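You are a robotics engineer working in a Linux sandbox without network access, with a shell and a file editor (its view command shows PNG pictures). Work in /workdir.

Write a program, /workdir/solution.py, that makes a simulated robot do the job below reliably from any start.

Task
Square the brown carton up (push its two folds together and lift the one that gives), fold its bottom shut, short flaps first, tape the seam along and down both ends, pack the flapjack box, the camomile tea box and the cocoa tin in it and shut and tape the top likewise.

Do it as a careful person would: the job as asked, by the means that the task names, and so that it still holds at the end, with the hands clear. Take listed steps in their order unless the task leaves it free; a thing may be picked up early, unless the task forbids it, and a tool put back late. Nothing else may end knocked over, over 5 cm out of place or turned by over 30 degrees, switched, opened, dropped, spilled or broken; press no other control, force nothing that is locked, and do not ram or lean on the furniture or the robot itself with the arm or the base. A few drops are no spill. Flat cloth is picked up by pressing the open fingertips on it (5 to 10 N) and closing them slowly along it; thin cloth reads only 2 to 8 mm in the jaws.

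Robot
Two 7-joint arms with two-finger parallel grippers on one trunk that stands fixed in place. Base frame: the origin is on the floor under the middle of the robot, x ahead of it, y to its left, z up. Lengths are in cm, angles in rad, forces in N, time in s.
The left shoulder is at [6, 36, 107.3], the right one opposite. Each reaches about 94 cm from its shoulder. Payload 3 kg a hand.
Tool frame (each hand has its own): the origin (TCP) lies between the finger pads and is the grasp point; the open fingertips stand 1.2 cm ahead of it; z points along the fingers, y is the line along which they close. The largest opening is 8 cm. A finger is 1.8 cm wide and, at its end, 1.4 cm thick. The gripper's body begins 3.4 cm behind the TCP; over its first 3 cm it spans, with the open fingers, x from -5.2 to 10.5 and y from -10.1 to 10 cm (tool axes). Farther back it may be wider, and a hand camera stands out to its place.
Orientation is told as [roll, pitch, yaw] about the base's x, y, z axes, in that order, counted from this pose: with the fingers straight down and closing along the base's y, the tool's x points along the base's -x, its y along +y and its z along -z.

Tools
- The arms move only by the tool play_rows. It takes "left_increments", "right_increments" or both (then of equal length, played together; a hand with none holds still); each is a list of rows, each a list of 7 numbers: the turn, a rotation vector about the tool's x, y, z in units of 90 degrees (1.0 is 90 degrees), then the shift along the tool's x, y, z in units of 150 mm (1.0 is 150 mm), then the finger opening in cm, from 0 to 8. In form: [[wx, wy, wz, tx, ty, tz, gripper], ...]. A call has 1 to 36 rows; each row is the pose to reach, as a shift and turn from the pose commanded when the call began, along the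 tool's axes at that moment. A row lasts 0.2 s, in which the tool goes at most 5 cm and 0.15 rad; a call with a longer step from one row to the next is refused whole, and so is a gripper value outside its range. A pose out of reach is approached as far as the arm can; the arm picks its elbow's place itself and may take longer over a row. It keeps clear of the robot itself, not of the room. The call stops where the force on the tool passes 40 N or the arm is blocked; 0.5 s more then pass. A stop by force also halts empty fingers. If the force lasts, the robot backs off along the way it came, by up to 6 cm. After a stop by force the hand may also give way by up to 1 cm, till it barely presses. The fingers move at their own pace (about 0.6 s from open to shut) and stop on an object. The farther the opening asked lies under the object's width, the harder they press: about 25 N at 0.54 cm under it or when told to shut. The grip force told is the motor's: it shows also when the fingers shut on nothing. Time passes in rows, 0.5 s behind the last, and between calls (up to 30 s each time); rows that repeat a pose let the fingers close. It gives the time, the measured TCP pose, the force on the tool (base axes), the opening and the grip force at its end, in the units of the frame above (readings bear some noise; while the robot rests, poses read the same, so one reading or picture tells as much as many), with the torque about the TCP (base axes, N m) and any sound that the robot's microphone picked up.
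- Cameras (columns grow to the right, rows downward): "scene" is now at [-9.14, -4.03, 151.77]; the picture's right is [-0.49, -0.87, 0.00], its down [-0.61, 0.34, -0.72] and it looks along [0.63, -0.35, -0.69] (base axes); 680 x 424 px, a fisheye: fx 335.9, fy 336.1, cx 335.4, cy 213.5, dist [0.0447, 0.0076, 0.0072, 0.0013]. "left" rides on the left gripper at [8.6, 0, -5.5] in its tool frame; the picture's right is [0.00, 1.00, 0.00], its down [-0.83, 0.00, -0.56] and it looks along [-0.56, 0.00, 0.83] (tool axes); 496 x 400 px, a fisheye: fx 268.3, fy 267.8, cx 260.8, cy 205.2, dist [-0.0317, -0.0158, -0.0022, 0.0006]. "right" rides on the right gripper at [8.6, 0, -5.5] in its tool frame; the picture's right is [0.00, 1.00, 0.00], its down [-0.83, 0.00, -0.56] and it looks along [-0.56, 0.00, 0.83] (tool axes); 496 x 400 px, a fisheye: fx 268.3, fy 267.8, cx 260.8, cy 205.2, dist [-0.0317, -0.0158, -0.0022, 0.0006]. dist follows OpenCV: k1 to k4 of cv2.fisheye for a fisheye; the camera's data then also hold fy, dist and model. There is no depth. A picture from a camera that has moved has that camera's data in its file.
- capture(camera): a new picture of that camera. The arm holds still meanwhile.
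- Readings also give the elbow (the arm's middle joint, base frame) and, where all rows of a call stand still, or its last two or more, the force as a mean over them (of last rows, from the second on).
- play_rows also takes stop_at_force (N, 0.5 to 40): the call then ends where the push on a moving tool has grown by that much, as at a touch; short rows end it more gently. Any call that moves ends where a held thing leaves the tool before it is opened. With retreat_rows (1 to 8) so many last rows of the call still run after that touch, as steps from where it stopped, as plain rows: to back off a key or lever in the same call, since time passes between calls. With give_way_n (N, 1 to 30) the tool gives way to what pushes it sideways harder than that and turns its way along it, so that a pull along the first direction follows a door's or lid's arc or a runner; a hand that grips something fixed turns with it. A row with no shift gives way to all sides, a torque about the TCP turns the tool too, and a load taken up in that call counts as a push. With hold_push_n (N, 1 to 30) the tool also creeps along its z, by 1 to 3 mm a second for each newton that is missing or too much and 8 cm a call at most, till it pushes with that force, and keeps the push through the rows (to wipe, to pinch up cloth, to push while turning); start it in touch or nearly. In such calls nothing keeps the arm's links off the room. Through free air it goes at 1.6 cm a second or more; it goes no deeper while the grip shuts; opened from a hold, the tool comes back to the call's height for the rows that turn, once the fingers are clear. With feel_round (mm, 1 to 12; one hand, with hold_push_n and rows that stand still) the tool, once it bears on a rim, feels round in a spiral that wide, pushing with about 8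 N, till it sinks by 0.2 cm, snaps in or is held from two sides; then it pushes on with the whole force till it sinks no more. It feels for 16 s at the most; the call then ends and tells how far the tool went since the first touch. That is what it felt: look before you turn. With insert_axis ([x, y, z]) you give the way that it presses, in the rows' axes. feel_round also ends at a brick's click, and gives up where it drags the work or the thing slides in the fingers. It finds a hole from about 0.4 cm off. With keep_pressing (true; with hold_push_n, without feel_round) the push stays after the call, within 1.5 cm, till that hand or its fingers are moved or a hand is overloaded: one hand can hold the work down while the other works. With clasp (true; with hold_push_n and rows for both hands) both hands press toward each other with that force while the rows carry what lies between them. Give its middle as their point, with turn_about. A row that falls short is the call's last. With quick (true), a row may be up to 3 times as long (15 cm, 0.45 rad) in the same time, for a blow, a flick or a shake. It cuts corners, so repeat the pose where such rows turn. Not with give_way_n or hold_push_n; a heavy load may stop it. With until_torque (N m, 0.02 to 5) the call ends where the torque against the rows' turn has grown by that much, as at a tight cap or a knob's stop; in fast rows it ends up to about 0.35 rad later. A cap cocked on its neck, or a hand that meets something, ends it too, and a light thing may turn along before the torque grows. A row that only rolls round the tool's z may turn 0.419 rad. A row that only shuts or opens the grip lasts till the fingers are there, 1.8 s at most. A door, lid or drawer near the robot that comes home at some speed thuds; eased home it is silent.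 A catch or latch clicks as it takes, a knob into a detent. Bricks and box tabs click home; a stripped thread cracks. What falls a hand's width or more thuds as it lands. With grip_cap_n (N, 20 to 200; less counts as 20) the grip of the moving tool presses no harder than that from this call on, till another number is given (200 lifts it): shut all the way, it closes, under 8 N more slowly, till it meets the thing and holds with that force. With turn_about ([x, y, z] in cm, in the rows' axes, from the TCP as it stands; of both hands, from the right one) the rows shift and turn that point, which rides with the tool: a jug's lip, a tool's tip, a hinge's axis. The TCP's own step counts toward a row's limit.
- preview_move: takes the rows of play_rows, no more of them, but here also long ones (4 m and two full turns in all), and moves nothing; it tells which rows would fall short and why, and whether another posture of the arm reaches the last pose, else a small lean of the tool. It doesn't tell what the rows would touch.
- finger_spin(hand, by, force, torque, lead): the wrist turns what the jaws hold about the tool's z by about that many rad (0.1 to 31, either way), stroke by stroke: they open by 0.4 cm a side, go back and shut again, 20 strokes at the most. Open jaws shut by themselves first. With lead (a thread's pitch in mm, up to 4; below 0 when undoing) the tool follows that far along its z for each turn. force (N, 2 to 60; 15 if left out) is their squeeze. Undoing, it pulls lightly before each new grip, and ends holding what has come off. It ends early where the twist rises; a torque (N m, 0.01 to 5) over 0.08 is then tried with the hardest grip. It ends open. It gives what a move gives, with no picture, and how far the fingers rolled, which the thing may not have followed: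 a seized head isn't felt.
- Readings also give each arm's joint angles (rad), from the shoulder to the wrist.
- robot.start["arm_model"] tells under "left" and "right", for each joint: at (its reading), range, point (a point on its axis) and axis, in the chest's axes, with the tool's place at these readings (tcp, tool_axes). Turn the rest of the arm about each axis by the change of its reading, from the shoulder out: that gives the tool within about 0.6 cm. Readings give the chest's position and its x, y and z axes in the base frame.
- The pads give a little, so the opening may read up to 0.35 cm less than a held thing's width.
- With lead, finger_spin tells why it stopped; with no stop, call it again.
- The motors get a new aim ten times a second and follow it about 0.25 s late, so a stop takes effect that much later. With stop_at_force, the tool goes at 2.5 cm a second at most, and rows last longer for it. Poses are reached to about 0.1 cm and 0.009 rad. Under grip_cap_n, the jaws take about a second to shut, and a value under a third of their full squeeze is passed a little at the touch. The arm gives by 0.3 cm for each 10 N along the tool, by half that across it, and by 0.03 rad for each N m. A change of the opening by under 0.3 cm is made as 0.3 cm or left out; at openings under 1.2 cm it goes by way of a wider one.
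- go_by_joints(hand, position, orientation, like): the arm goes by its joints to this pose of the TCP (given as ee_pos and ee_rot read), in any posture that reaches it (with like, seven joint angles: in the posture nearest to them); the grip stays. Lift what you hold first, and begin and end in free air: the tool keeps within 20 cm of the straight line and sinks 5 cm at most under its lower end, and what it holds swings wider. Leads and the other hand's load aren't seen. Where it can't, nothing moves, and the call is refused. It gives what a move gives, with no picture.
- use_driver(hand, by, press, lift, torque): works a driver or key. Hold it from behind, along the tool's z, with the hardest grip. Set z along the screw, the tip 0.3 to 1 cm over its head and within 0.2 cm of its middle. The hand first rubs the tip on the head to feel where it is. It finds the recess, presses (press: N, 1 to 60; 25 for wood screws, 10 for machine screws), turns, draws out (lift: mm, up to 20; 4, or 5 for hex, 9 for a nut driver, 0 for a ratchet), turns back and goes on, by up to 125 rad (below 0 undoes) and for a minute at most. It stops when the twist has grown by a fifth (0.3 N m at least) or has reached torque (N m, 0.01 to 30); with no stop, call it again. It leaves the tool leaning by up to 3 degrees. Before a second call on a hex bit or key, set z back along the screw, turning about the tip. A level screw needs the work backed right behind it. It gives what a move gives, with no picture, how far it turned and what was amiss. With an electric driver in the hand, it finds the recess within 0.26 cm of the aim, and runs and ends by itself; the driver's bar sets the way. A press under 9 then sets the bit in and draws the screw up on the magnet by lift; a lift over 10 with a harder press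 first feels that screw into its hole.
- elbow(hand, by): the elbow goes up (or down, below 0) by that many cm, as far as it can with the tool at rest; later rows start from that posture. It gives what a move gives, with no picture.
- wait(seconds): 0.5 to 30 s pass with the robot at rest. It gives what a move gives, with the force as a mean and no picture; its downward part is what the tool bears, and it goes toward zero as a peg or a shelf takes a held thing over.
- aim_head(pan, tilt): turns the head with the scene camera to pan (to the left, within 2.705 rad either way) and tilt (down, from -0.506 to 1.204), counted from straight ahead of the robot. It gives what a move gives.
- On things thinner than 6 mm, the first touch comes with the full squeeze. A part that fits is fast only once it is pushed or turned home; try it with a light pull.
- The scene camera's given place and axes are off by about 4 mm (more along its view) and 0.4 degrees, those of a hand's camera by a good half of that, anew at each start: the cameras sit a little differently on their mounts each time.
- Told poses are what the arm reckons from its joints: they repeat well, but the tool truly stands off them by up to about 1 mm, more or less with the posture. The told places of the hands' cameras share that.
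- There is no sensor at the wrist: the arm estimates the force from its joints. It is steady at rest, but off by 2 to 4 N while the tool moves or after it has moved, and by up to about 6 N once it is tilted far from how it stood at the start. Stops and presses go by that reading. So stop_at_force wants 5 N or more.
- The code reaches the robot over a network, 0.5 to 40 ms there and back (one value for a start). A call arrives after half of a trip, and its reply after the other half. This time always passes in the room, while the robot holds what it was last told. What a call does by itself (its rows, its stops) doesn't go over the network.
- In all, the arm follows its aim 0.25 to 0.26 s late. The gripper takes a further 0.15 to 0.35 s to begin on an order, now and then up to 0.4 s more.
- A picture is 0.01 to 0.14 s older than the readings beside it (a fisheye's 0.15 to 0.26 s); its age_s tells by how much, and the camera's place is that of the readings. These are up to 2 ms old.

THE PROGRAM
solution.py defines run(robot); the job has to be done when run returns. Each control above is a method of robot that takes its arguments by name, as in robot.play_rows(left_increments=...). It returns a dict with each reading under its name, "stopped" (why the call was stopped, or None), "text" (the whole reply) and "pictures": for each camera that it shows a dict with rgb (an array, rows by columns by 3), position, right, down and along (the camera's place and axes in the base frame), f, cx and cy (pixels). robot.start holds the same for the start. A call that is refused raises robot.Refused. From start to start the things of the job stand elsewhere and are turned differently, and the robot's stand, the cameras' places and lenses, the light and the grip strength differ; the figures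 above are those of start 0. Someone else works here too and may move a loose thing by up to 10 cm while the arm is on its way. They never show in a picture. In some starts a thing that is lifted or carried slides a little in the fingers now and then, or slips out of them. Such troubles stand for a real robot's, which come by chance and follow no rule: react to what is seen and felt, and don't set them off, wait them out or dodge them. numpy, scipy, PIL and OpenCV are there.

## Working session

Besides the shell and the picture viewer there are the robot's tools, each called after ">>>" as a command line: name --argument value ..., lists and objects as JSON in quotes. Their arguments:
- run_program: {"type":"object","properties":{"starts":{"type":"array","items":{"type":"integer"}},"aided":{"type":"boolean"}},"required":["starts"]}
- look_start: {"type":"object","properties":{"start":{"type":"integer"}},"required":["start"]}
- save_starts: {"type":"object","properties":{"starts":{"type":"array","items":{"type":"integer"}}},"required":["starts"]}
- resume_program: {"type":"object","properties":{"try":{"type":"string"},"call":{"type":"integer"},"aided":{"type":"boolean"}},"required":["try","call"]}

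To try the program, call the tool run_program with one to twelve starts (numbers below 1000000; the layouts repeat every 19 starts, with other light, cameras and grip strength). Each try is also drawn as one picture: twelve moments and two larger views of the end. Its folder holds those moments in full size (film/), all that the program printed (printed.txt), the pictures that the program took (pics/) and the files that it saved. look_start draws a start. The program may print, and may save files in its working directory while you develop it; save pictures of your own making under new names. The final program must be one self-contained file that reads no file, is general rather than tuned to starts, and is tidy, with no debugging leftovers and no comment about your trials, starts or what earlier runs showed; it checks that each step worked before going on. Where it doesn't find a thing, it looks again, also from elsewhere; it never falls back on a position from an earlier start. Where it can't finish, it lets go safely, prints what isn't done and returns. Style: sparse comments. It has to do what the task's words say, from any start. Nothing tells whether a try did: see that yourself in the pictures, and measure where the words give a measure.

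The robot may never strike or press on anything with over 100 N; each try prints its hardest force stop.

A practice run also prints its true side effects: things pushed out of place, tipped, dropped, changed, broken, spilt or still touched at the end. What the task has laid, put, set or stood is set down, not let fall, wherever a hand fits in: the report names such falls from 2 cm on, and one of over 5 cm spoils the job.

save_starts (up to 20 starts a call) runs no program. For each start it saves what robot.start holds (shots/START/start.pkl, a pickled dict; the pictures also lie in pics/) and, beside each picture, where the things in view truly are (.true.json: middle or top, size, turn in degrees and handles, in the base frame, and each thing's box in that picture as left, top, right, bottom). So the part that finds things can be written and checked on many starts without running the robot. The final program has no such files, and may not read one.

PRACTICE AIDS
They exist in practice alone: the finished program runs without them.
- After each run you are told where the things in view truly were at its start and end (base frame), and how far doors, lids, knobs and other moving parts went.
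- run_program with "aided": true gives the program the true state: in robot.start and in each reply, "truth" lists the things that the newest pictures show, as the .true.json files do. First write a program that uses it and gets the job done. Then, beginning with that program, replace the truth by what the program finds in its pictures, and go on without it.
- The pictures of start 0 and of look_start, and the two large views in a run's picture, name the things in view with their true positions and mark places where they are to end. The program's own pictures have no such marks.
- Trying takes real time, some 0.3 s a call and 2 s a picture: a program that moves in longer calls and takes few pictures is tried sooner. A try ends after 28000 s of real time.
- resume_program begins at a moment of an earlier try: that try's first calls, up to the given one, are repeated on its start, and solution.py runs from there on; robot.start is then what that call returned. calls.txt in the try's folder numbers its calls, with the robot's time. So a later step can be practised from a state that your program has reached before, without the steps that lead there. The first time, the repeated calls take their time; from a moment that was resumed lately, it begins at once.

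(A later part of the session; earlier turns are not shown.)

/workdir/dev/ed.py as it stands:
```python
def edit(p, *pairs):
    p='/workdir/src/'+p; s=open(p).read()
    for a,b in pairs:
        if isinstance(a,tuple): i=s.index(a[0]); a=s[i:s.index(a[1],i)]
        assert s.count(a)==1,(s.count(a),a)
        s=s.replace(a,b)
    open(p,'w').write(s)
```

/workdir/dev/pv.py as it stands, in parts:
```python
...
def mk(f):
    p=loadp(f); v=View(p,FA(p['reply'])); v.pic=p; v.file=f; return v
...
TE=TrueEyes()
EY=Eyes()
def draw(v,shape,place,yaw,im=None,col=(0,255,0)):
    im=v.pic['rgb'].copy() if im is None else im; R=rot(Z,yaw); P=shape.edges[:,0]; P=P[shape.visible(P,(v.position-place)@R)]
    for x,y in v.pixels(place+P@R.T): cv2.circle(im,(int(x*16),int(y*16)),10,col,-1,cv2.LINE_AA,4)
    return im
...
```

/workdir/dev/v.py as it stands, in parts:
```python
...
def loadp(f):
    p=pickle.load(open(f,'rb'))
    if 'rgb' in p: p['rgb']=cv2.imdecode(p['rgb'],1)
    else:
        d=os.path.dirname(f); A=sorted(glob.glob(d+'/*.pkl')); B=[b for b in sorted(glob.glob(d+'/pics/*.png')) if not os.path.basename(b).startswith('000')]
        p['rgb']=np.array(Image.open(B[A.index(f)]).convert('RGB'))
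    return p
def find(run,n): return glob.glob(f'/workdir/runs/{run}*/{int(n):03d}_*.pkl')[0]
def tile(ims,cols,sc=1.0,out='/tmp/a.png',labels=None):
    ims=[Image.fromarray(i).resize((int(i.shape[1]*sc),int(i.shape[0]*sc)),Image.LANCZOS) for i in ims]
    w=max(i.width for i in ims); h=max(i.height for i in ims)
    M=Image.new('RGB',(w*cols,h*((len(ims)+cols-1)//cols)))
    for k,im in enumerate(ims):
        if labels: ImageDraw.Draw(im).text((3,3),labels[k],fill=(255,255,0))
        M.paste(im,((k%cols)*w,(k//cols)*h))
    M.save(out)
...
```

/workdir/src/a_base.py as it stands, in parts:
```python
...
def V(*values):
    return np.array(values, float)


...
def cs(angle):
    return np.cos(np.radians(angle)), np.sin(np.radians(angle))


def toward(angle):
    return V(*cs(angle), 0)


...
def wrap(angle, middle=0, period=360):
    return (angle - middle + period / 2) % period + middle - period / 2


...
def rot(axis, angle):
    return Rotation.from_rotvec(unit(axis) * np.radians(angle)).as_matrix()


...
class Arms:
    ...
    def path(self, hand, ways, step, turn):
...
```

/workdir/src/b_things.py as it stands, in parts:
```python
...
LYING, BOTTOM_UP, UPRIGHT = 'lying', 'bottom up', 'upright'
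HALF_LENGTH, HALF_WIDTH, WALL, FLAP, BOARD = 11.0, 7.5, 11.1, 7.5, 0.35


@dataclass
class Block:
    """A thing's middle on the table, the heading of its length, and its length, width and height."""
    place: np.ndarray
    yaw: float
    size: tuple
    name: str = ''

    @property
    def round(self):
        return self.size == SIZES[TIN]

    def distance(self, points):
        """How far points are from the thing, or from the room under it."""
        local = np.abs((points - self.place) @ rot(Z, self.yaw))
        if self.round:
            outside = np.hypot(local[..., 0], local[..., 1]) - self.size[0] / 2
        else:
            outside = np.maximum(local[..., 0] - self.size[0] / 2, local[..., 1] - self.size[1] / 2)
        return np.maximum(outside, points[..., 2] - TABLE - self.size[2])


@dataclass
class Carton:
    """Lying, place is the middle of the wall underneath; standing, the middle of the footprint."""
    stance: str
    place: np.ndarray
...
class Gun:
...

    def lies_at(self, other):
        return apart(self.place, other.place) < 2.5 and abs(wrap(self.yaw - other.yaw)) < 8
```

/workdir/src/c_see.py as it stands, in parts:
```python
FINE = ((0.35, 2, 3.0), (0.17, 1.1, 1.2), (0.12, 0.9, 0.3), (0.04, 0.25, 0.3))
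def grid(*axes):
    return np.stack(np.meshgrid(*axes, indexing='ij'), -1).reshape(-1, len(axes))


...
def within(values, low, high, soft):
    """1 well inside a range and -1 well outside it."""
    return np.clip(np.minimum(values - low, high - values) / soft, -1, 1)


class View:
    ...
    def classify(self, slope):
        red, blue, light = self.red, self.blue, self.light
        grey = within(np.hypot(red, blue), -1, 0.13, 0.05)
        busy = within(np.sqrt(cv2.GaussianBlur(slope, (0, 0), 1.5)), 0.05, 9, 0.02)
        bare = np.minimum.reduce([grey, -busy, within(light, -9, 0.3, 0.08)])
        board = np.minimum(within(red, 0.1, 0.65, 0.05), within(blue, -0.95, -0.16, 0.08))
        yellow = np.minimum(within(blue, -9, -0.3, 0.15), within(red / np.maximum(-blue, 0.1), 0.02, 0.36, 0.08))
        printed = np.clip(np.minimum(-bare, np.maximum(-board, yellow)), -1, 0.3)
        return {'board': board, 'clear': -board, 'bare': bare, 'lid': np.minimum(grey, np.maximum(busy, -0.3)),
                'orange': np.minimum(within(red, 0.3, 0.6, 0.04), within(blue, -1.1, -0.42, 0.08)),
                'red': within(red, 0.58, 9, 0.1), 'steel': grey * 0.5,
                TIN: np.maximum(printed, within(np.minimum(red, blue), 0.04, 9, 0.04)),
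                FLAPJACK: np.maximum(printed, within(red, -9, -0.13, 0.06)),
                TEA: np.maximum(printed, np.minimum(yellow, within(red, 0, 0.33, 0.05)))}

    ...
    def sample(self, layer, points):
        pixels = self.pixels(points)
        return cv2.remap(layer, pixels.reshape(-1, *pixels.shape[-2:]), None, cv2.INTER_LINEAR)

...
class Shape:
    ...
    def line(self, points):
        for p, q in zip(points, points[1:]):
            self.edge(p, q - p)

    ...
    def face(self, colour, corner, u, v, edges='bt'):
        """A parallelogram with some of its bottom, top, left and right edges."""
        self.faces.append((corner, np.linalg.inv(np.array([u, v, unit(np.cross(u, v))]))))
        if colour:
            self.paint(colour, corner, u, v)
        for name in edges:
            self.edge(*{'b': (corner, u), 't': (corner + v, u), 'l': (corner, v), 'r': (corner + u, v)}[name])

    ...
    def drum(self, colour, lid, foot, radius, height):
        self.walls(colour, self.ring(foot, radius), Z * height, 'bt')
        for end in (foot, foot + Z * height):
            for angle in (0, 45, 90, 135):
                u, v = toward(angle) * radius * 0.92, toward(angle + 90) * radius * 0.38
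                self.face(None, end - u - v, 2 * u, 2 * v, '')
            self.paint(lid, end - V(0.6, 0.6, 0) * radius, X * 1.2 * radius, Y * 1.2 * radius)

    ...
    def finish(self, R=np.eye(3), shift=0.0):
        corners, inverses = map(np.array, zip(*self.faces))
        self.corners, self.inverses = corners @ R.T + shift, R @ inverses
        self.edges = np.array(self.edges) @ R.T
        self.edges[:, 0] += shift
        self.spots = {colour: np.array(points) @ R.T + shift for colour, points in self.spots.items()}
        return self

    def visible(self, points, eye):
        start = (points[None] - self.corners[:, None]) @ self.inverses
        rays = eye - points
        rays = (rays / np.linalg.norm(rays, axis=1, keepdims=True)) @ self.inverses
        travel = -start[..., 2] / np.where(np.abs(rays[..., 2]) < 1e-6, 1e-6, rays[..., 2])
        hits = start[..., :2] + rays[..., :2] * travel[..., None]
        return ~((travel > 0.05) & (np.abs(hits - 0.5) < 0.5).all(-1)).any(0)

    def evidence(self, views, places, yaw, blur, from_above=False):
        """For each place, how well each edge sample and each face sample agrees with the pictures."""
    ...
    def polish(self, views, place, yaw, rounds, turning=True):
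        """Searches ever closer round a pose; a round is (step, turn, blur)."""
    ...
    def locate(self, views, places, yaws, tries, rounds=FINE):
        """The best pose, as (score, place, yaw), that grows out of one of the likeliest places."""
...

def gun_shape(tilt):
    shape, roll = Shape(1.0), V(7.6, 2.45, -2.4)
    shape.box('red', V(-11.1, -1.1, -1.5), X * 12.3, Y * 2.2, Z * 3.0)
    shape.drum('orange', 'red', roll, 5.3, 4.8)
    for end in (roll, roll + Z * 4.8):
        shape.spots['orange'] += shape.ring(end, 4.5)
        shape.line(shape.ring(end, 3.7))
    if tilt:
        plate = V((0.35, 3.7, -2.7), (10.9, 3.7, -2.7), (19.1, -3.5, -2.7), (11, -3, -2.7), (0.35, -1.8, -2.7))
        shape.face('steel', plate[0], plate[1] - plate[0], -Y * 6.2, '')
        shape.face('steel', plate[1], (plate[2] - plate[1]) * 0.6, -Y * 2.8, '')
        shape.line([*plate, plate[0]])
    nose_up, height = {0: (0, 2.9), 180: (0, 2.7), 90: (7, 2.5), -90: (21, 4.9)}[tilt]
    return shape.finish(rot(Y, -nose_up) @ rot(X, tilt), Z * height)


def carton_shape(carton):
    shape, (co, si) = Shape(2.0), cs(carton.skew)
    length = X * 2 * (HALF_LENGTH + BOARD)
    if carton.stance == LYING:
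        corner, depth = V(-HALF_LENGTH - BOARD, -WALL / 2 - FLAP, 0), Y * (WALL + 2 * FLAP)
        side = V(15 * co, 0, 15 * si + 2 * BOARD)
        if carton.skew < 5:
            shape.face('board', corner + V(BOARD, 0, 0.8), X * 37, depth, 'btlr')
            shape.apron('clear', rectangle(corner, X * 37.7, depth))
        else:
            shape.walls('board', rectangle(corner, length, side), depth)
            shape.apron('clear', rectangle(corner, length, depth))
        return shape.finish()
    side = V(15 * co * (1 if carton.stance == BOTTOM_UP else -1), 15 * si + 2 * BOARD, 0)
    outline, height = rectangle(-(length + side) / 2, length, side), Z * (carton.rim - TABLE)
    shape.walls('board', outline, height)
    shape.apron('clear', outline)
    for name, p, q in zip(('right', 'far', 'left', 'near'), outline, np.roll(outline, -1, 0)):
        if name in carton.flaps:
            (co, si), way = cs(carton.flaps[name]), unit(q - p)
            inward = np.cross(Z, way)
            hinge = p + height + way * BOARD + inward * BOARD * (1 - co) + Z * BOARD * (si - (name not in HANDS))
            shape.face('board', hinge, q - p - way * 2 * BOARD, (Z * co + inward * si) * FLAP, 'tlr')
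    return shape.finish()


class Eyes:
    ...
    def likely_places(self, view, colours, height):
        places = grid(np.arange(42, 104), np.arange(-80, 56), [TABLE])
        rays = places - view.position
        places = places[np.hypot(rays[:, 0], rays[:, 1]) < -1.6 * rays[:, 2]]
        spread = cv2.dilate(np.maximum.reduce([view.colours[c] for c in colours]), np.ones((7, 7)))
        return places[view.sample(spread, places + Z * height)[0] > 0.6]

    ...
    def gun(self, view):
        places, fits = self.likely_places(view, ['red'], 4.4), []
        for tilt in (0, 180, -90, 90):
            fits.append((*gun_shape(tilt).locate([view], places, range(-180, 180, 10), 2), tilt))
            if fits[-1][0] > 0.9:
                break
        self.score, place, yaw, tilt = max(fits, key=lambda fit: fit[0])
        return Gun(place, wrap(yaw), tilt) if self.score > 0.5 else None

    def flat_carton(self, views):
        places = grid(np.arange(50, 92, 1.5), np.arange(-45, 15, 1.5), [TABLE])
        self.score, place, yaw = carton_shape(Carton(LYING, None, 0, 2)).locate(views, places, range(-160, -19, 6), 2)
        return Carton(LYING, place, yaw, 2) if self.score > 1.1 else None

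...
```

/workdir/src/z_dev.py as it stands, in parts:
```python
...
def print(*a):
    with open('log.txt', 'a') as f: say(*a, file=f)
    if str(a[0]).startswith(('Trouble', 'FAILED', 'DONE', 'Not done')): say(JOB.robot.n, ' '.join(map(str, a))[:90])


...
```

```bash
cd /workdir; for d in runs/067_start16 runs/067_start17 runs/067_start18; do echo "## $d"; grep -v "^    grip" $d/log.txt | awk '/== 4/{p=1} p' | cut -c1-150 | head -48; done
```

```text
## runs/067_start16
== 4 drop 0 106
  110 carton 1.09 bottom up (62.1,-3.4) -30.5 sk89 r4 l0 f63 n0  | true bottom up (62.0,-3.1) -27.0 sk85 r-0 l-3 n0 f57 4s
  116 gun 1.25 (75.2,-70.2) 28.5   | true (74.6,-70.2) 28.0  
  127 gun 0.86 (66.0,-43.8) -99.3   | true (66.3,-43.5) -100.0  
  at 132 [] [0.3 0.5 0.6] [-1.9  2.1 -3.8] 8.01 0.0 [ 56.   26.1 106.1] [ 85.5 -17.2 105.8]
Trouble: drop
  143 gun 0.37 None  | true (83.4,-36.6) 152.0 TILT 180 
  146 gun 0.58 (83.6,-37.2) 150.6 TILT 180  | true (83.4,-36.6) 152.0 TILT 180 
  153 gun 0.45 None  | true (77.4,-47.6) 162.0 TILT 180 
  156 gun 0.00 None  | true None 
  at 156 ['drop:1745', 'bring_gun:1270', 'see_gun:1193', 'search:813'] [ 0.2 -0.3  0.9] [-0.2 -1.4 -0.7] 8.01 8.01 [ 56.1  26.1 106. ] [ 72.1 -24.  11
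Trouble: the tape gun is not to be seen
  161 gun 0.47 None  | true (77.4,-47.6) 162.0 TILT 180 
  164 gun 0.00 None  | true None 
  at 164 ['drop:1745', 'bring_gun:1270', 'see_gun:1193', 'search:813'] [ 0.  -1.3  0.4] [-1.1  0.5 -1.2] 8.01 8.01 [ 56.1  26.1 106. ] [ 72.  -23.9 11
Trouble: the tape gun is not to be seen
  at 166 ['run:1726', '<lambda>:1750', 'drop:1747'] [ 0.1 -1.3  0.3] [-1.   0.5 -1.2] 8.01 8.01 [ 56.1  26.1 106. ] [ 72. -24. 110.]
Trouble: lost
  173 carton 1.08 bottom up (62.1,-3.4) -30.2 sk89 r4 l2 f63 n0  | true bottom up (62.0,-3.1) -27.0 sk85 r-0 l-3 n0 f57 3s
  177 gun 0.48 None  | true (77.4,-47.6) 162.0 TILT 180 
  180 gun 0.00 None  | true None 
  at 180 ['run:1726', '<lambda>:1750', 'drop:1735', 'take_gun:1287', 'bring_gun:1270', 'see_gun:1193'] [ 0.6 -0.1  2. ] [ 0.9 -0.9 -1.2] 8.01 8.01 [ 5
Trouble: the tape gun is not to be seen
  186 carton 1.07 bottom up (62.1,-3.5) -30.2 sk89 r4 l2 f63 n0  | true bottom up (62.0,-3.1) -27.0 sk85 r-0 l-3 n0 f57 3s
  190 gun 0.50 None  | true (77.4,-47.6) 162.0 TILT 180 
  193 gun 0.05 None  | true None 
  at 193 ['run:1726', '<lambda>:1750', 'drop:1735', 'take_gun:1287', 'bring_gun:1270', 'see_gun:1193'] [ 0.3 -0.1  0.8] [-1.1 -0.5 -0.6] 8.01 8.01 [ 5
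Trouble: the tape gun is not to be seen
FAILED drop 0
## runs/067_start17
== 4 drop 0 106
  110 carton 1.23 bottom up (62.0,-2.8) -28.7 sk87 r0 l-2 f56 n4  | true bottom up (62.1,-3.0) -28.0 sk85 r-0 l-3 n0 f56 4s
  116 gun 1.23 (66.3,-63.5) -15.1   | true (65.8,-63.4) -15.0  
  127 gun 0.83 (66.2,-44.1) -99.8   | true (66.4,-43.4) -100.0  
  at 132 [] [ 1.7  2.  -0.6] [ 1.  -1.1 -0.4] 7.96 2.24 [ 55.9  26.  106.1] [ 88.  -17.1  92.5]
Trouble: drop
  144 gun -1.00 None  | true (91.6,-22.4) 153.0 TILT 90 
  147 gun 0.87 (93.1,-20.1) 161.2 TILT -90  | true None 
  154 gun 0.48 None  | true None 
  157 gun 0.60 (88.7,-29.4) 169.1 TILT 180  | true (88.7,-29.3) 171.0 TILT 180 
  164 gun 0.59 (78.6,-46.9) 175.1 TILT 180  | true (78.3,-47.0) 175.0 TILT 180 
  173 gun 0.46 None  | true (73.0,-48.1) 176.0 TILT 180 
  176 gun 0.63 (73.3,-48.3) 174.6 TILT 180  | true (73.0,-48.1) 176.0 TILT 180 
  187 gun 0.33 None  | true (65.8,-44.2) -100.0 TILT 180 
  190 gun 0.67 (65.9,-44.4) -98.8 TILT 180  | true (65.8,-44.2) -100.0 TILT 180 
  203 gun 0.92 (66.0,-45.7) -98.7   | true (66.1,-44.7) -99.0  
== 5 drop 1 203
  208 carton 1.20 bottom up (60.5,3.4) -12.7 sk86 r3 l0 f58 n0  | true bottom up (60.3,3.4) -12.0 sk85 r-0 l-3 n0 f56 
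  214 gun 0.80 (66.0,-45.6) -99.4   | true (66.1,-44.7) -99.0  
  at 219 [] [1.1 1.7 0.6] [-0.3 -3.3 -0.1] 7.96 0.0 [ 56.1  26.  106. ] [ 72.9 -24.8 100.2]
Trouble: drop
  231 gun 0.45 None  | true (66.3,-30.3) 162.0 TILT 180 
  234 gun 0.60 (66.1,-30.1) 159.4 TILT 180  | true (66.3,-30.3) 162.0 TILT 180 
  245 gun 0.30 None  | true (65.9,-43.5) -100.0 TILT 180 
  248 gun 0.69 (66.0,-43.6) -98.2 TILT 180  | true (65.9,-43.5) -100.0 TILT 180 
  261 gun 0.90 (66.0,-44.6) -97.2   | true (66.1,-43.9) -98.0  
== 6 drop 2 261
  266 carton 1.17 bottom up (60.5,3.4) -12.7 sk86 r3 l-2 f57 n0  | true bottom up (60.3,3.4) -12.0 sk85 r-0 l-3 n0 f56 3s
  272 gun 0.84 (66.0,-44.8) -98.1   | true (66.1,-43.9) -98.0  
  at 277 [] [-0.5  1.9 -0.3] [ 0.7 -0.7 -1.3] 7.96 0.0 [ 56.1  26.  106.1] [85.4 -9.9 98.5]
Trouble: drop
  289 gun -1.00 None  | true (82.0,-7.6) 167.0 TILT 90 
  292 gun 0.37 None  | true None 
  295 gun 0.46 None  | true (82.0,-7.6) 167.0 TILT 90 
  at 295 ['drop:1745', 'bring_gun:1270', 'see_gun:1193', 'search:813'] [ 0.   2.  -0.2] [ 2.  -0.3  0. ] 7.96 8.0 [ 56.1  26.  106.1] [ 72. -24. 110.]
Trouble: the tape gun is not to be seen
  302 gun -1.00 None  | true (82.0,-7.6) 167.0 TILT 90 
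  305 gun 0.37 None  | true None 
  308 gun 0.47 None  | true (82.0,-7.6) 167.0 TILT 90 
  at 308 ['drop:1745', 'bring_gun:1270', 'see_gun:1193', 'search:813'] [-1.3  2.7 -0.5] [ 3.1 -1.2 -0.1] 7.96 8.0 [ 56.1  26.  106.1] [ 71.9 -23.9 109
Trouble: the tape gun is not to be seen
  at 310 ['run:1726', '<lambda>:1750', 'drop:1747'] [-1.2  2.6 -0.4] [ 3.1 -1.1  0. ] 7.96 8.0 [ 56.1  26.  106.1] [ 71.9 -23.9 109.9]
Trouble: lost
  317 carton 1.15 bottom up (55.9,5.1) -23.4 sk87 r2 l-2 f57 n3  | true bottom up (55.8,5.0) -23.0 sk85 r-0 l-3 n0 f56 3s
  323 gun -1.00 None  | true None 
  326 gun 0.36 None  | true None 
  329 gun 0.47 None  | true (82.0,-7.6) 167.0 TILT 90 
  at 329 ['run:1726', '<lambda>:1750', 'drop:1735', 'take_gun:1287', 'bring_gun:1270', 'see_gun:1193'] [-0.8  0.  -0.8] [ 0.3  0.1 -0.3] 7.96 8.0 [ 56
## runs/067_start18
== 4 drop 0 100
  104 carton 1.18 bottom up (62.1,-3.1) -28.2 sk86 r-2 l-4 f48 n4  | true bottom up (62.4,-3.2) -28.0 sk82 r-0 l-5 n0 f45 3s
  110 gun 1.08 (71.0,-60.8) 16.8   | true (70.8,-60.7) 17.0  
  121 gun 0.84 (66.2,-44.0) -99.8   | true (66.4,-43.8) -100.0  
  at 126 [] [-0.1  0.2  0.2] [ 0.6 -0.8  1.8] 8.02 0.0 [ 56.  26. 106.] [ 67.  -38.5  95.9]
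Trouble: drop
  138 gun 0.64 (71.6,-33.7) -118.2 TILT 180  | true (71.7,-33.6) -119.0 TILT 180 
  STOP 139 stopped in row 24 (right hand): the arm was blocked; the commanded pose is now the measured one
  at 139 ['drop:1745', 'bring_gun:1277', 'drag_gun:1236', 'go:790', 'travel:222', 'play:177'] [-0.7 -0.2  0.7] [0.9 0.5 0.8] 8.02 5.97 [ 56.  26. 106.
Trouble: stopped in row 24 (right hand): the arm was blocked; the commanded pose is now the measured one
  147 gun 0.49 None  | true (71.7,-33.6) -119.0 TILT 180 
  150 gun 0.67 (71.7,-33.6) -118.0 TILT 180  | true (71.7,-33.6) -119.0 TILT 180 
  161 gun 0.32 None  | true (65.9,-43.9) -100.0 TILT 180 
  164 gun 0.63 (65.7,-43.8) -97.8 TILT 180  | true (65.9,-43.9) -100.0 TILT 180 
  177 gun 0.90 (65.7,-44.4) -96.7   | true (65.8,-44.1) -97.0  
== 5 drop 1 177
  182 carton 1.18 bottom up (62.0,-1.3) -24.2 sk86 r4 l-6 f48 n6  | true bottom up (62.2,-1.1) -24.0 sk81 r1 l-6 n0 f45 3s
  188 gun 0.86 (65.7,-44.3) -96.8   | true (65.8,-44.1) -97.0  
  at 193 [] [-1.1 -0.3  1.6] [-0.4 -2.5 -0.1] 8.02 0.0 [ 56.1  25.9 106. ] [ 78.4 -24.  104.2]
Trouble: drop
  204 gun 0.41 None  | true (74.6,-37.6) 138.0 TILT 180 
  207 gun 0.61 (74.0,-37.7) 134.2 TILT 180  | true (74.6,-37.6) 138.0 TILT 180 
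  218 gun 0.31 None  | true (66.0,-43.4) -100.0 TILT 180 
  221 gun 0.62 (65.8,-43.4) -97.5 TILT 180  | true (66.0,-43.4) -100.0 TILT 180 
  234 gun 0.89 (65.8,-43.9) -97.1   | true (66.0,-43.7) -98.0  
== 6 drop 2 234
  239 carton 1.16 bottom up (62.0,-1.2) -24.4 sk85 r-2 l-6 f48 n6  | true bottom up (62.2,-1.1) -24.0 sk81 r1 l-6 n0 f45 3s
  245 gun 0.86 (65.8,-43.9) -97.1   | true (66.0,-43.7) -98.0  
  at 250 [] [-1.   0.7  1.3] [-0.9 -0.6  2.2] 8.02 2.2 [ 56.  26. 106.] [ 88.3 -13.1  94.5]
Trouble: drop
  262 gun -1.00 None  | true (87.3,-19.5) 132.0 TILT 90 
  265 gun 0.90 (89.4,-16.6) 152.4 TILT -90  | true None 
  272 gun 1.04 (87.8,-20.9) 118.6 TILT -90  | true None 
  281 gun 0.51 (88.6,-25.3) 111.1 TILT -90  | true (90.0,-25.3) 111.0 TILT 90 
  290 gun 0.41 None  | true (89.9,-27.1) 113.0 TILT 90 
  293 gun 1.04 (88.1,-27.6) 113.4 TILT -90  | true None 
  302 gun 0.38 None  | true (89.8,-27.1) 113.0 TILT 90 
  305 gun 1.04 (88.0,-27.6) 113.4 TILT -90  | true None 
  314 gun 0.39 None  | true (87.1,-28.2) 114.0 TILT 90 
  317 gun 1.04 (88.0,-27.6) 113.8 TILT -90  | true None 
  326 gun 0.39 None  | true (87.0,-28.2) 114.0 TILT 90 
  329 gun 1.05 (88.0,-27.6) 113.5 TILT -90  | true None 
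  338 gun 0.38 None  | true (89.7,-27.0) 114.0 TILT 90 
  341 gun 1.01 (87.9,-27.6) 114.5 TILT -90  | true None 
  350 gun 0.39 None  | true (89.7,-27.0) 114.0 TILT 90 
  353 gun 1.04 (88.0,-27.7) 114.6 TILT -90  | true None 
  362 gun 0.39 None  | true (87.0,-28.3) 115.0 TILT 90 
  365 gun 1.01 (87.9,-27.7) 114.6 TILT -90  | true None 
```

```bash
cd /workdir; d=runs/067_start6; cat $d/log.txt | awk '/== 4/{p=1} p' | cut -c1-170 | head -60; grep -B6 -A4 "passed its limit" runs/067_start18/log.txt | cut -c1-200 | head -24
```

```text
== 4 drop 0 114
  118 carton 1.29 bottom up (61.9,-3.1) -29.4 sk84 r2 l-2 f48 n6  | true bottom up (61.9,-3.0) -28.0 sk83 r-0 l-4 n0 f46 4s
  124 gun 1.10 (80.3,-48.1) 11.0   | true (80.5,-47.8) 11.0  
    grip right 2.19 29.9
  135 gun 0.77 (65.8,-44.2) -99.8   | true (66.2,-44.3) -100.0  
    grip right 2.19 30.3
  at 140 [] [-0.2 -0.9  0.9] [-2.9  1.2  2.2] 7.97 0.0 [ 56.   26.  106.1] [ 74.  -28.3  99.8]
Trouble: drop
  152 gun 0.10 None  | true (73.5,-24.9) 163.0 TILT 90 
  155 gun 1.05 (72.4,-26.3) 164.1 TILT -90  | true (73.5,-24.9) 163.0 TILT 90 
    grip right 3.41 29.9
  at 158 ['drop:1745', 'bring_gun:1277', 'drag_gun:1238', 'gr:1708', 'grip:240', 'require:24'] [-0.5 -1.7  0.1] [-3.7 -1.9  1.8] 7.97 3.41 [ 56.   26.  106.1] [ 78.2 -27.
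Trouble: the right hand missed its hold
  166 gun 0.80 (72.4,-26.3) 163.4 TILT -90  | true (73.5,-24.9) 163.0 TILT 90 
    grip right 3.41 29.8
  at 169 ['drop:1745', 'bring_gun:1277', 'drag_gun:1238', 'gr:1708', 'grip:240', 'require:24'] [ 0.9 -0.1  0.8] [-2.6 -1.   1.6] 7.97 3.41 [ 56.   26.  106.1] [ 78.2 -28.
Trouble: the right hand missed its hold
  at 172 ['run:1726', '<lambda>:1750', 'drop:1747'] [ 0.8 -0.3  0.6] [-3.6 -0.2  0.3] 7.97 4.91 [ 56.   26.  106.1] [ 78.5 -28.1  81.8]
Trouble: lost
  179 carton 1.28 bottom up (62.0,-3.0) -28.5 sk85 r0 l-2 f48 n6  | true bottom up (61.9,-3.0) -28.0 sk83 r-0 l-4 n0 f46 3s
  185 gun 0.79 (72.4,-26.3) 163.1 TILT -90  | true (72.6,-27.8) 163.0 TILT 90 
    grip right 3.4 30.0
  196 gun 0.96 (73.8,-44.2) -100.2 TILT -90  | true (72.5,-44.6) -100.0 TILT 90 
  204 gun 0.28 None  | true (62.8,-41.0) -132.0  
  207 gun 1.14 (62.2,-41.2) -131.1   | true (62.8,-41.0) -132.0  
    grip right 2.19 29.8
  218 gun 0.70 (66.0,-43.3) -99.8   | true (66.4,-43.4) -100.0  
    grip right 2.19 29.9
  at 223 [] [-0.5 -0.8 -0.3] [-2.6  0.9  1.6] 7.97 0.0 [ 56.1  26.  105.9] [ 74.5 -28.   99.8]
Trouble: drop
  235 gun 0.37 None  | true (70.6,-27.9) 154.0 TILT 90 
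  238 gun 1.08 (70.6,-26.6) 155.0 TILT -90  | true (70.6,-27.9) 154.0 TILT 90 
    grip right 3.42 29.7
  at 241 ['drop:1745', 'bring_gun:1277', 'drag_gun:1238', 'gr:1708', 'grip:240', 'require:24'] [ 1.3 -0.7  0. ] [-2.  -1.4  3.2] 7.97 3.42 [ 56.1  26.  105.9] [ 76.  -29.
Trouble: the right hand missed its hold
  249 gun 0.80 (70.6,-26.6) 153.4 TILT -90  | true (71.8,-25.3) 153.0 TILT 90 
    grip right 3.4 29.9
  260 gun 0.95 (73.7,-44.1) -100.7 TILT -90  | true (72.4,-44.5) -100.0 TILT 90 
  268 gun 0.29 None  | true (63.0,-41.3) -131.0  
  271 gun 1.12 (62.5,-41.7) -130.1   | true (63.0,-41.3) -131.0  
    grip right 2.2 29.5
  282 gun 0.67 (66.0,-43.3) -99.8   | true (66.4,-43.5) -100.0  
== 5 drop 1 282
  287 carton 1.30 bottom up (62.0,-3.0) -29.0 sk82 r0 l0 f46 n6  | true bottom up (61.9,-3.0) -28.0 sk83 r-0 l-4 n0 f46 
  293 gun 0.76 (66.0,-43.3) -100.0   | true (66.4,-43.5) -100.0  
    grip right 2.19 30.1
  at 298 [] [ 1.  -1.4  0.7] [-1.4  0.   2.4] 7.97 0.0 [ 56.  26. 106.] [ 86.5 -16.6 103.8]
Trouble: drop
  310 gun 0.16 None  | true (94.2,-26.1) 135.0 TILT 90 
  313 gun 0.85 (92.7,-27.6) 135.3 TILT -90  | true None 
  320 gun 0.85 (92.8,-27.3) 135.8 TILT -90  | true None 
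  327 gun 0.86 (93.1,-27.2) 133.6 TILT -90  | true None 
  SHORT 328 ['right hand out of rean: row 11 (row 11: the arm is stretched; short by 0.8 cm and 0.017 rad)']
  at 328 ['drop:1745', 'bring_gun:1275', 'rake_gun:1210', 'go:790', 'travel:222', 'play:183'] [-0.8 -2.1  0.7] [-1.9  0.8 -0.6] 7.97 1.01 [ 56.  26. 106.] [ 87.1 -22.7 10
Trouble: the right hand fell short
  333 gun 0.88 (93.1,-27.4) 132.7 TILT -90  | true None 
  340 gun 0.91 (93.5,-27.2) 132.9 TILT -90  | true None 
  347 gun 0.84 (93.8,-27.6) 133.8 TILT -90  | true None 
  354 gun 0.89 (93.8,-27.6) 136.1 TILT -90  | true None 
  361 gun 0.87 (93.9,-27.8) 136.2 TILT -90  | true None 
    grip left 5.32 18.0
== 2 square the carton up 36
  39 flat_carton 1.33 lying (64.0,-24.8) -66.4 sk2   | true lying (64.1,-24.8) -67.0 sk2  
  46 flat_carton 1.31 lying (65.9,-10.4) -93.5 sk2   | true lying (66.1,-10.5) -94.0 sk2  
  71 carton 1.02 lying (67.0,-8.6) -88.5 sk86   | true lying (67.2,-9.0) -87.0 sk86  5s
    grip right 0.3 44.0
  STOP 77 stopped in row 20 (right hand): the force on the tool passed its limit at 48 N (the readings are from after th
  at 77 ['run:1726', 'square_up:1072', 'stand_up:1061', 'move:196', 'play:177', 'require:24'] [ 1.5  1.  -0.7] [-0.6 -0.7 -0.6] 8.02 0.3 [ 56.1  26.1 110. ] [ 73.8 -19.4 102.3]
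Trouble: stopped in row 20 (right hand): the force on the tool passed its limit at 48 N (the readings are from after the stop); the commanded pose is now the measured one
  85 carton 1.09 bottom up (69.7,-9.8) -94.4 sk86 r0 l3 f42 n9  | true bottom up (69.4,-10.3) -96.0 sk82 r1 l-5 n0 f46 4s
== 3 stand it in place 85
  89 carton 1.10 bottom up (69.7,-10.0) -94.4 sk85 r0 l3 f42 n9  | true bottom up (69.4,-10.3) -96.0 sk82 r1 l-5 n0 f46 3s
    grip right 0.3 44.1
```

```bash
cd /workdir; python dev/v.py 4 0.8 067_start16:146 153 067_start17:187 190 067_start18:140 281 293 78 067_start17:133 295 296 067_start6:329 2>&1 | tail -3; sed -n '281,296p' runs/067_start18/calls.txt | cut -c1-120
```

```text
281 600.8 s capture
282 608.7 s play_rows
283 611.2 s play_rows
284 615.7 s play_rows
285 617.0 s play_rows
286 619.7 s play_rows
287 623.2 s go_by_joints
288 624.4 s play_rows
289 625.4 s wait
290 625.4 s capture
291 631.3 s play_rows
292 632.3 s wait
293 632.4 s capture
294 637.5 s play_rows
295 639.8 s play_rows
296 644.3 s play_rows
```

View /tmp/a.png

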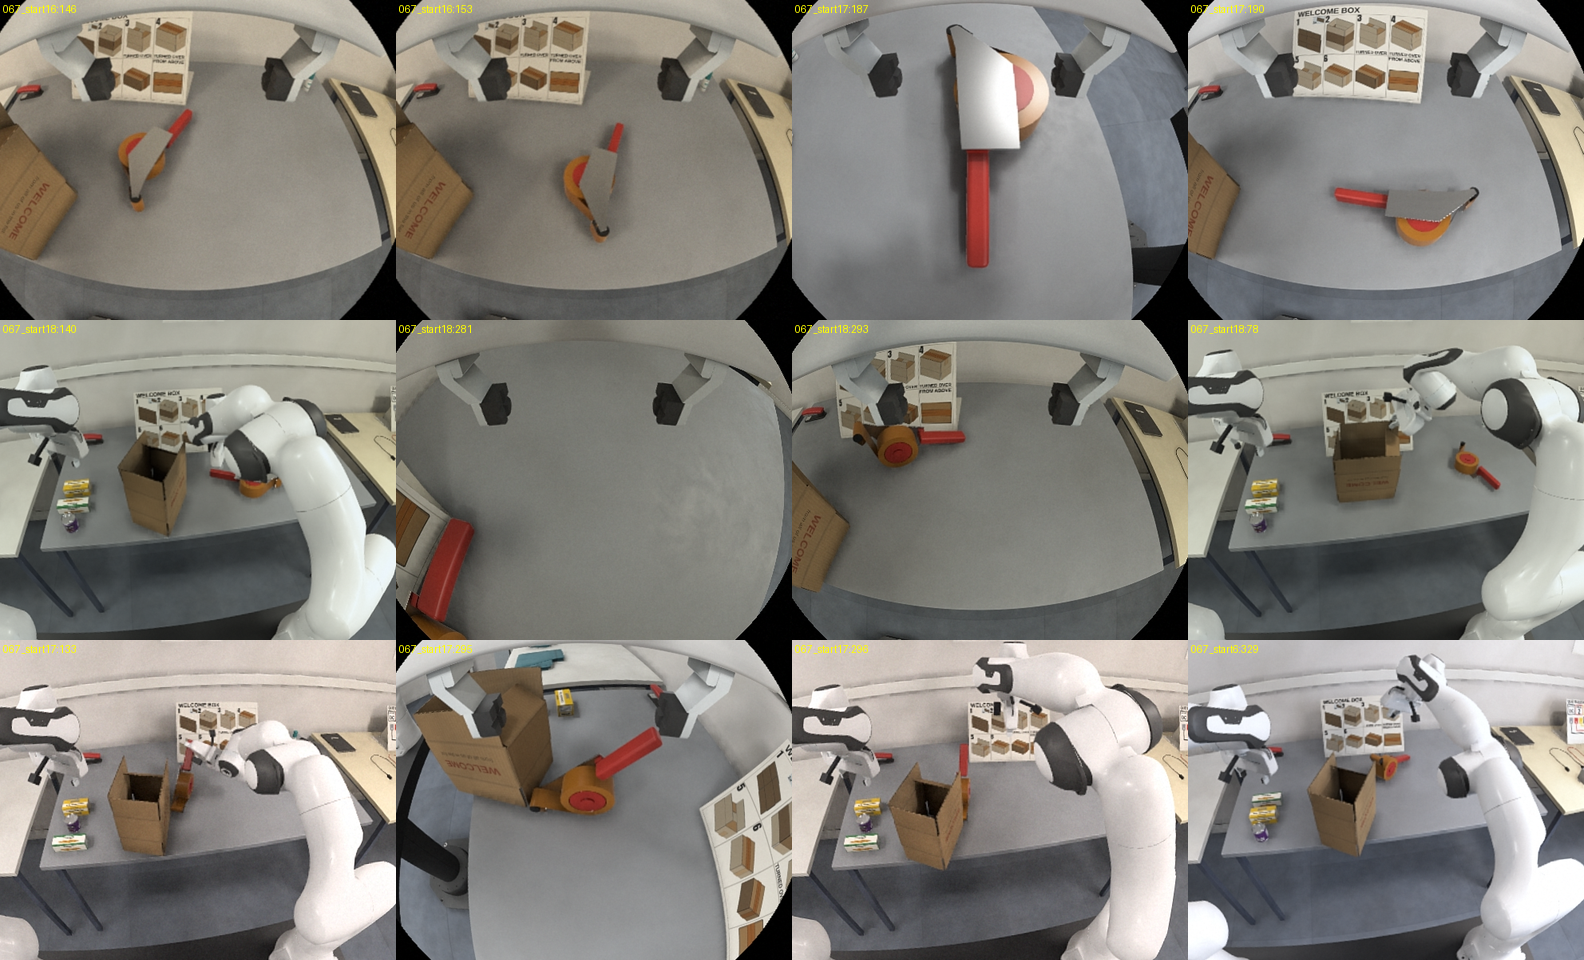

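```bash
cd /workdir; cat dev/t_gun.py; cat dev/pv.py; python - <<'EOF'
import sys; sys.path.insert(0,'dev')
from v import *
for r,n in (('067_start18',138),('067_start18',140)):
    p=loadp(find(r,n)); print(p['reply']['right_joint angles'], p['reply']['right_elbow'], p['reply']['right_ee_pos'], p['reply']['right_ee_rot'])
EOF
```

```text
exec(open('/workdir/dev/pv.py').read())
from multiprocessing import Pool
def one(f):
    v=mk(f); t=TE.gun(v); pl=EY.likely_places(v,['red'],4.4); t0=time.time()
    fits=[(*gun_shape(k).locate([v],pl,range(-180,180,10),2),k) for k in (0,180,-90,90)]
    sc,p,y,k=max(fits,key=lambda x:x[0])
    return '%s %s best %d %s'%(f[14:-4],' '.join('%.2f'%x[0] for x in fits),k,'true %d err %.1f,%.1f %.1f'%(t.tilt,*(p-t.place)[:2],wrap(y-t.yaw)) if t and p is not None else 'no truth')+' %.0fs'%(time.time()-t0)
F=[find(*a.split(':')) for a in sys.argv[1:]]
print('\n'.join(Pool(2).map(one,F)))
import sys,glob,pickle,os,time,json; sys.path.insert(0,'/workdir/dev')
from v import loadp,find,tile
R_=lambda f: open('/workdir/src/'+f).read()
exec(R_('a_base.py')+R_('b_things.py')+R_('c_see.py'))
TRUTH=False
exec(R_('z_dev.py').split('class Counting')[0].replace('def print(','def _print(')); exec('def brief'+R_('z_dev.py').split('def brief')[1].split('def logged')[0])
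class FA(Arms):
    def __init__(self,r): self.reply=r
def mk(f):
    p=loadp(f); v=View(p,FA(p['reply'])); v.pic=p; v.file=f; return v
def files(pat): return sorted(glob.glob('/workdir/runs/'+pat))
TE=TrueEyes()
EY=Eyes()
def draw(v,shape,place,yaw,im=None,col=(0,255,0)):
    im=v.pic['rgb'].copy() if im is None else im; R=rot(Z,yaw); P=shape.edges[:,0]; P=P[shape.visible(P,(v.position-place)@R)]
    for x,y in v.pixels(place+P@R.T): cv2.circle(im,(int(x*16),int(y*16)),10,col,-1,cv2.LINE_AA,4)
    return im
def up(im): return np.ascontiguousarray(im[::-1,::-1])
def truth_at(v):
    return v
[0.665, 0.616, -0.948, 1.941, 0.895, 1.031, 0.993] [27.61, -27.6, 130.3] [66.12, -44.06, 90.94] [0.003, 0.246, -1.744]
[0.504, 0.845, -0.463, 1.503, 0.251, 0.962, -1.068] [32.8, -25.39, 122.69] [75.0, -28.43, 83.57] [-0.009, 0.164, 1.08]
```

```bash
cd /workdir; cat > /tmp/t.py <<'EOF'
exec(open('/workdir/dev/pv.py').read())
ims=[]
for a in ('067_start17:187','067_start18:161','067_start17:190','067_start16:153'):
    v=mk(find(*a.split(':'))); t=TE.gun(v)
    im=draw(v,gun_shape(180),t.place,t.yaw)
    P=t.place+grid(np.arange(22,-13,-.07),np.arange(10,-10,-.07),[5.4]).reshape(500,-1,3)@rot(Z,t.yaw).T
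    o=v.sample(np.ascontiguousarray(im),P)
    for u in range(-10,22,2):
        y=int((22-u)/.07); cv2.line(o,(0,y),(8,y),(255,255,0)); cv2.putText(o,str(u),(10,y+3),0,.35,(255,255,0))
    for w in range(-8,10,2):
        x=int((10-w)/.07); cv2.line(o,(x,490),(x,499),(255,255,0)); cv2.putText(o,str(w),(x-4,486),0,.35,(255,255,0))
    ims.append(o)
    e,c=gun_shape(180).evidence([v],t.place[None],t.yaw,1.2); print(a,e.mean(),c.mean())
tile(ims,4,1.3)
EOF
python /tmp/t.py
```

```text
067_start17:187 0.19365227 0.076438226
067_start18:161 0.40230858 0.05513138
067_start17:190 0.42921713 0.25765905
067_start16:153 0.23577695 -0.0041376
```

View /tmp/a.png

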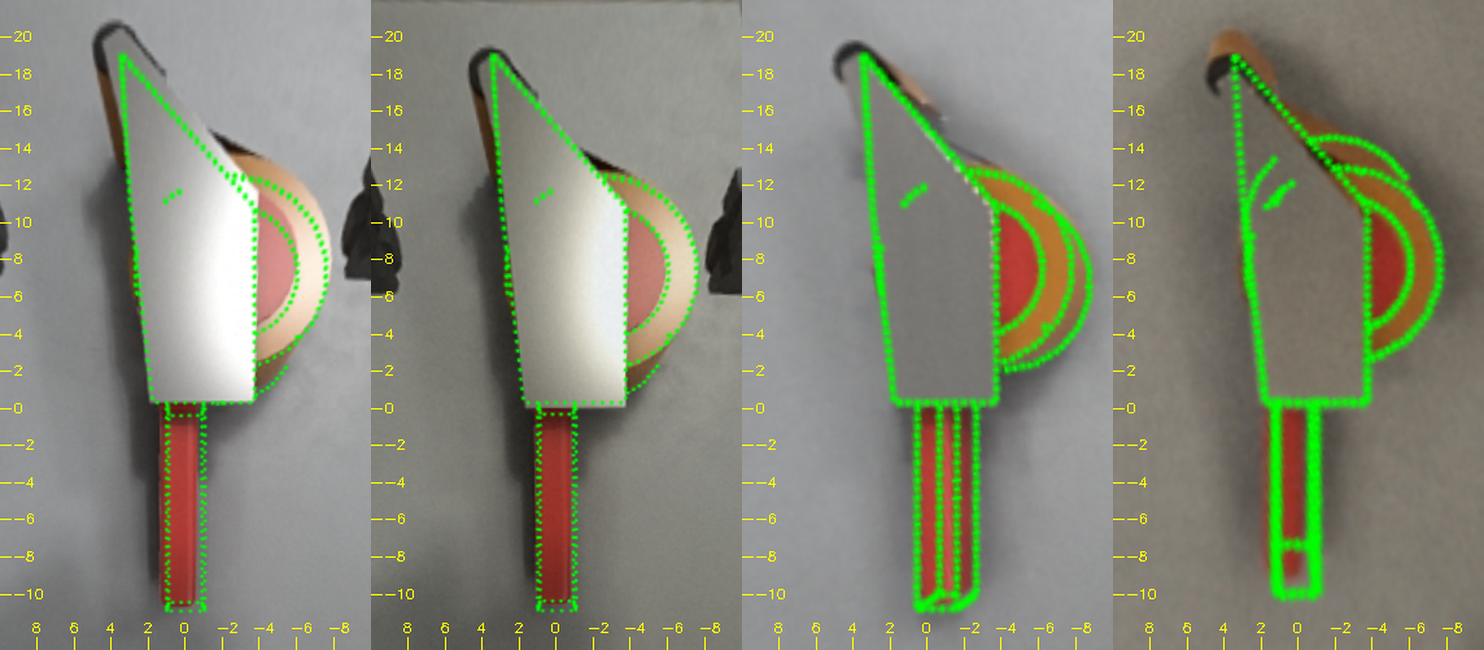

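```bash
cd /workdir; cat > /tmp/t.py <<'EOF'
exec(open('/workdir/dev/pv.py').read())
for a in ('067_start17:187','067_start18:161','067_start17:190','067_start16:153','067_start16:146','067_start18:204'):
    v=mk(find(*a.split(':'))); t=TE.gun(v); S=gun_shape(180)
    sc,p,y=S.polish([v],t.place,t.yaw,FINE); R=rot(Z,y); eye=(v.position-p)@R; out=''
    for c,sp in S.spots.items():
        sp=sp[S.visible(sp,eye)]; W=p+sp@R.T
        out+=' %s n%d %.2f (r%.2f b%.2f)'%(c,len(sp),v.sample(v.colours[c],W).mean(),np.median(v.sample(v.red,W)),np.median(v.sample(v.blue,W)))
    e,c=S.evidence([v],p[None],y,.3); print(a,'%.2f e%.2f'%(sc,e.mean()),out)
EOF
python /tmp/t.py
```

```text
067_start17:187 0.33 e0.23  red n118 0.12 (r0.64 b-0.06) orange n39 -0.91 (r0.16 b-0.13) steel n87 0.50 (r0.01 b-0.02)
067_start18:161 0.33 e0.29  red n118 -0.01 (r0.61 b-0.06) orange n41 -0.80 (r0.19 b-0.17) steel n87 0.50 (r0.01 b-0.02)
067_start17:190 0.67 e0.24  red n94 0.59 (r0.82 b-0.08) orange n93 0.20 (r0.34 b-0.50) steel n87 0.50 (r0.02 b-0.03)
067_start16:153 0.45 e0.26  red n90 0.17 (r0.73 b-0.06) orange n90 -0.07 (r0.33 b-0.42) steel n87 0.48 (r0.01 b-0.02)
067_start16:146 0.58 e0.28  red n86 0.31 (r0.72 b-0.05) orange n83 0.10 (r0.34 b-0.47) steel n87 0.47 (r0.01 b-0.02)
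067_start18:204 0.41 e0.18  red n90 0.26 (r0.71 b-0.07) orange n54 -0.15 (r0.23 b-0.23) steel n87 0.44 (r0.01 b-0.02)
```

```bash
cd /workdir; cat > /tmp/e1.py <<'EOF'
exec(open('dev/ed.py').read())
edit('b_things.py',
(("@dataclass\nclass Gun:", "    def lies_at"), '''@dataclass
class Gun:
    """Place is under the handle just behind the roll; yaw points to the nose, which may rise; tilt is about its length."""
    place: np.ndarray
    yaw: float
    tilt: int = 0
    rise: int = 0

    @property
    def on_edge(self):
        return abs(self.tilt) == 90

    @property
    def roll_top(self):
        return self.point(7.6, 2.5, 10.9 if self.on_edge else 5.5)

    def point(self, ahead, left=0.0, height=0.0):
        return self.place + toward(self.yaw) * ahead + toward(self.yaw + 90) * left * cs(self.tilt)[0] + Z * height

    def blocks(self):
        if not self.on_edge:
            return []
        return [Block(self.point(7.6), self.yaw, (10.6, 5.2, 10.9)),
                Block(self.point(16 if self.rise > 0 else 0), self.yaw, (8, 5.2, 16 if self.rise > 0 else 21))]

'''),
("HALF_LENGTH, HALF_WIDTH,", "GUN_STANCES = ((0, 0), (180, 4), (-90, 21), (90, 7), (-90, -49))\nHALF_LENGTH, HALF_WIDTH,"))
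edit('c_see.py',
("'orange': np.minimum(within(red, 0.3, 0.6, 0.04), within(blue, -1.1, -0.42, 0.08)),", "'orange': np.maximum(orange, np.minimum(within(red - blue, 0.2, 9, 0.05), 0)),"),
("        printed = np.clip(", "        orange = np.minimum(within(red, 0.3, 0.6, 0.04), within(blue, -1.1, -0.42, 0.08))\n        printed = np.clip("),
("def gun_shape(tilt):", "def gun_shape(tilt, rise):"),
("    shape.drum('orange', 'red', roll, 5.3, 4.8)\n", "    shape.face('red', V(-11.1, -1.1, -1.5), X * 12.3, Y * 2.2, '')\n    shape.drum('orange', 'red', roll, 5.3, 4.8)\n"),
(("    nose_up, height = {0:", "def carton_shape"), '''    R = rot(Y, -rise) @ rot(X, tilt)
    middle = V(7.6, 2.45 * cs(tilt)[0], {0: 2.9, 180: 2.8, 90: 5.9, -90: 5.3}[tilt])
    return shape.finish(R, middle - R @ V(7.6, 2.45, 0))


'''),
(("        for tilt in (0, 180, -90, 90):", "    def flat_carton"), '''        for stance in GUN_STANCES:
            fits.append((*gun_shape(*stance).locate([view], places, range(-180, 180, 10), 2), stance))
            if fits[-1][0] > 0.9:
                break
        self.score, place, yaw, stance = max(fits, key=lambda fit: fit[0])
        return Gun(place, wrap(yaw), *stance) if self.score > 0.5 else None

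'''))
EOF
python /tmp/e1.py
cat > dev/t_gun.py <<'EOF'
exec(open('/workdir/dev/pv.py').read())
from multiprocessing import Pool
def one(f):
    v=mk(f); t=TE.gun(v); pl=EY.likely_places(v,['red'],4.4); t0=time.time()
    fits=[(*gun_shape(*k).locate([v],pl,range(-180,180,10),2),k) for k in GUN_STANCES]
    sc,p,y,k=max(fits,key=lambda x:x[0])
    return '%s %s best %s %s'%(f[14:-10],' '.join('%.2f'%x[0] for x in fits),k,'true %d err %.1f,%.1f %.1f'%(t.tilt,*(p-t.place)[:2],wrap(y-t.yaw)) if t and p is not None else 'no truth')+' %.0fs'%(time.time()-t0)
F=[]
for a in sys.argv[1:]:
    if ':' in a: run,a=a.split(':')
    F.append(find(run,a))
print('\n'.join(Pool(2).map(one,F)))
EOF
python dev/t_gun.py 067_start16:116 127 143 146 153 156 067_start17:147 154 173 187 190 231 245 292 295 067_start18:138 147 161 204 265 281 290 067_start6:152 155 196 204 235 310 313
```

```text
067_start16/116 1.29 0.30 0.21 0.35 0.08 best (0, 0) true 0 err 0.5,-0.1 0.2 2s
067_start16/127 1.08 0.18 0.27 0.28 0.21 best (0, 0) true 0 err -0.3,-0.3 0.3 2s
067_start16/143 0.14 0.52 0.02 -0.01 0.13 best (180, 4) true 180 err 0.2,-0.2 -1.1 2s
067_start16/146 -0.12 0.80 -0.04 0.03 -0.07 best (180, 4) true 180 err 0.1,-0.5 -0.8 2s
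067_start16/153 -0.18 0.73 -0.13 -0.14 -0.16 best (180, 4) true 180 err 0.1,-0.3 -0.4 2s
067_start16/156 0.00 -0.11 0.02 -0.05 0.11 best (-90, -49) no truth 2s
067_start17/147 0.42 0.37 0.91 0.36 0.71 best (-90, 21) no truth 3s
067_start17/154 -0.20 0.68 -0.13 0.08 -0.01 best (180, 4) no truth 2s
067_start17/173 -0.04 0.68 -0.10 0.01 0.19 best (180, 4) true 180 err -0.0,0.1 -1.5 2s
067_start17/187 -0.11 0.56 -0.03 0.05 -0.34 best (180, 4) true 180 err 0.2,-0.3 -1.3 2s
067_start17/190 0.03 0.92 0.00 -0.14 -0.12 best (180, 4) true 180 err 0.3,-0.2 -1.8 2s
067_start17/231 -0.12 0.68 0.04 0.23 0.16 best (180, 4) true 180 err 0.1,0.1 -0.9 2s
067_start17/245 -0.02 0.56 -0.01 0.09 -0.04 best (180, 4) true 180 err 0.1,-0.5 -2.2 2s
067_start17/292 0.55 0.24 0.36 0.27 0.36 best (0, 0) no truth 2s
067_start17/295 0.56 0.22 0.56 0.26 0.23 best (0, 0) true 90 err -0.7,8.1 43.4 3s
067_start18/138 0.07 0.75 0.03 0.01 0.01 best (180, 4) true 180 err 0.1,-0.4 -1.7 2s
067_start18/147 0.02 0.74 -0.09 0.01 0.18 best (180, 4) true 180 err -0.1,-0.2 -0.6 2s
067_start18/161 -0.09 0.66 -0.05 -0.03 -0.06 best (180, 4) true 180 err 0.1,-0.1 -0.7 2s
067_start18/204 -0.15 0.56 -0.08 0.03 0.14 best (180, 4) true 180 err 0.0,0.0 0.5 2s
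067_start18/265 0.56 0.45 0.96 0.37 0.61 best (-90, 21) no truth 3s
067_start18/281 0.52 0.33 0.51 0.40 0.20 best (0, 0) true 90 err -0.3,1.2 -14.6 2s
067_start18/290 0.38 0.36 0.41 0.38 0.17 best (-90, 21) true 90 err -1.5,-0.3 0.1 3s
067_start6/152 -0.05 -0.12 0.01 0.13 0.19 best (-90, -49) true 90 err 2.0,-1.5 -173.2 2s
067_start6/155 0.46 0.22 1.10 0.57 0.43 best (-90, 21) true 90 err -1.3,-1.3 0.6 2s
067_start6/196 -0.02 0.23 1.05 0.97 0.45 best (-90, 21) true 90 err 1.3,0.2 -0.2 2s
067_start6/204 0.47 0.09 0.17 0.10 0.00 best (0, 0) true 0 err -0.4,0.4 0.4 2s
067_start6/235 0.14 0.25 0.37 0.26 0.22 best (-90, 21) true 90 err 0.3,1.8 0.7 2s
067_start6/310 0.05 0.10 0.13 0.18 0.09 best (90, 7) true 90 err 1.1,-6.3 12.1 2s
067_start6/313 0.45 0.34 0.93 0.45 0.45 best (-90, 21) no truth 3s
```

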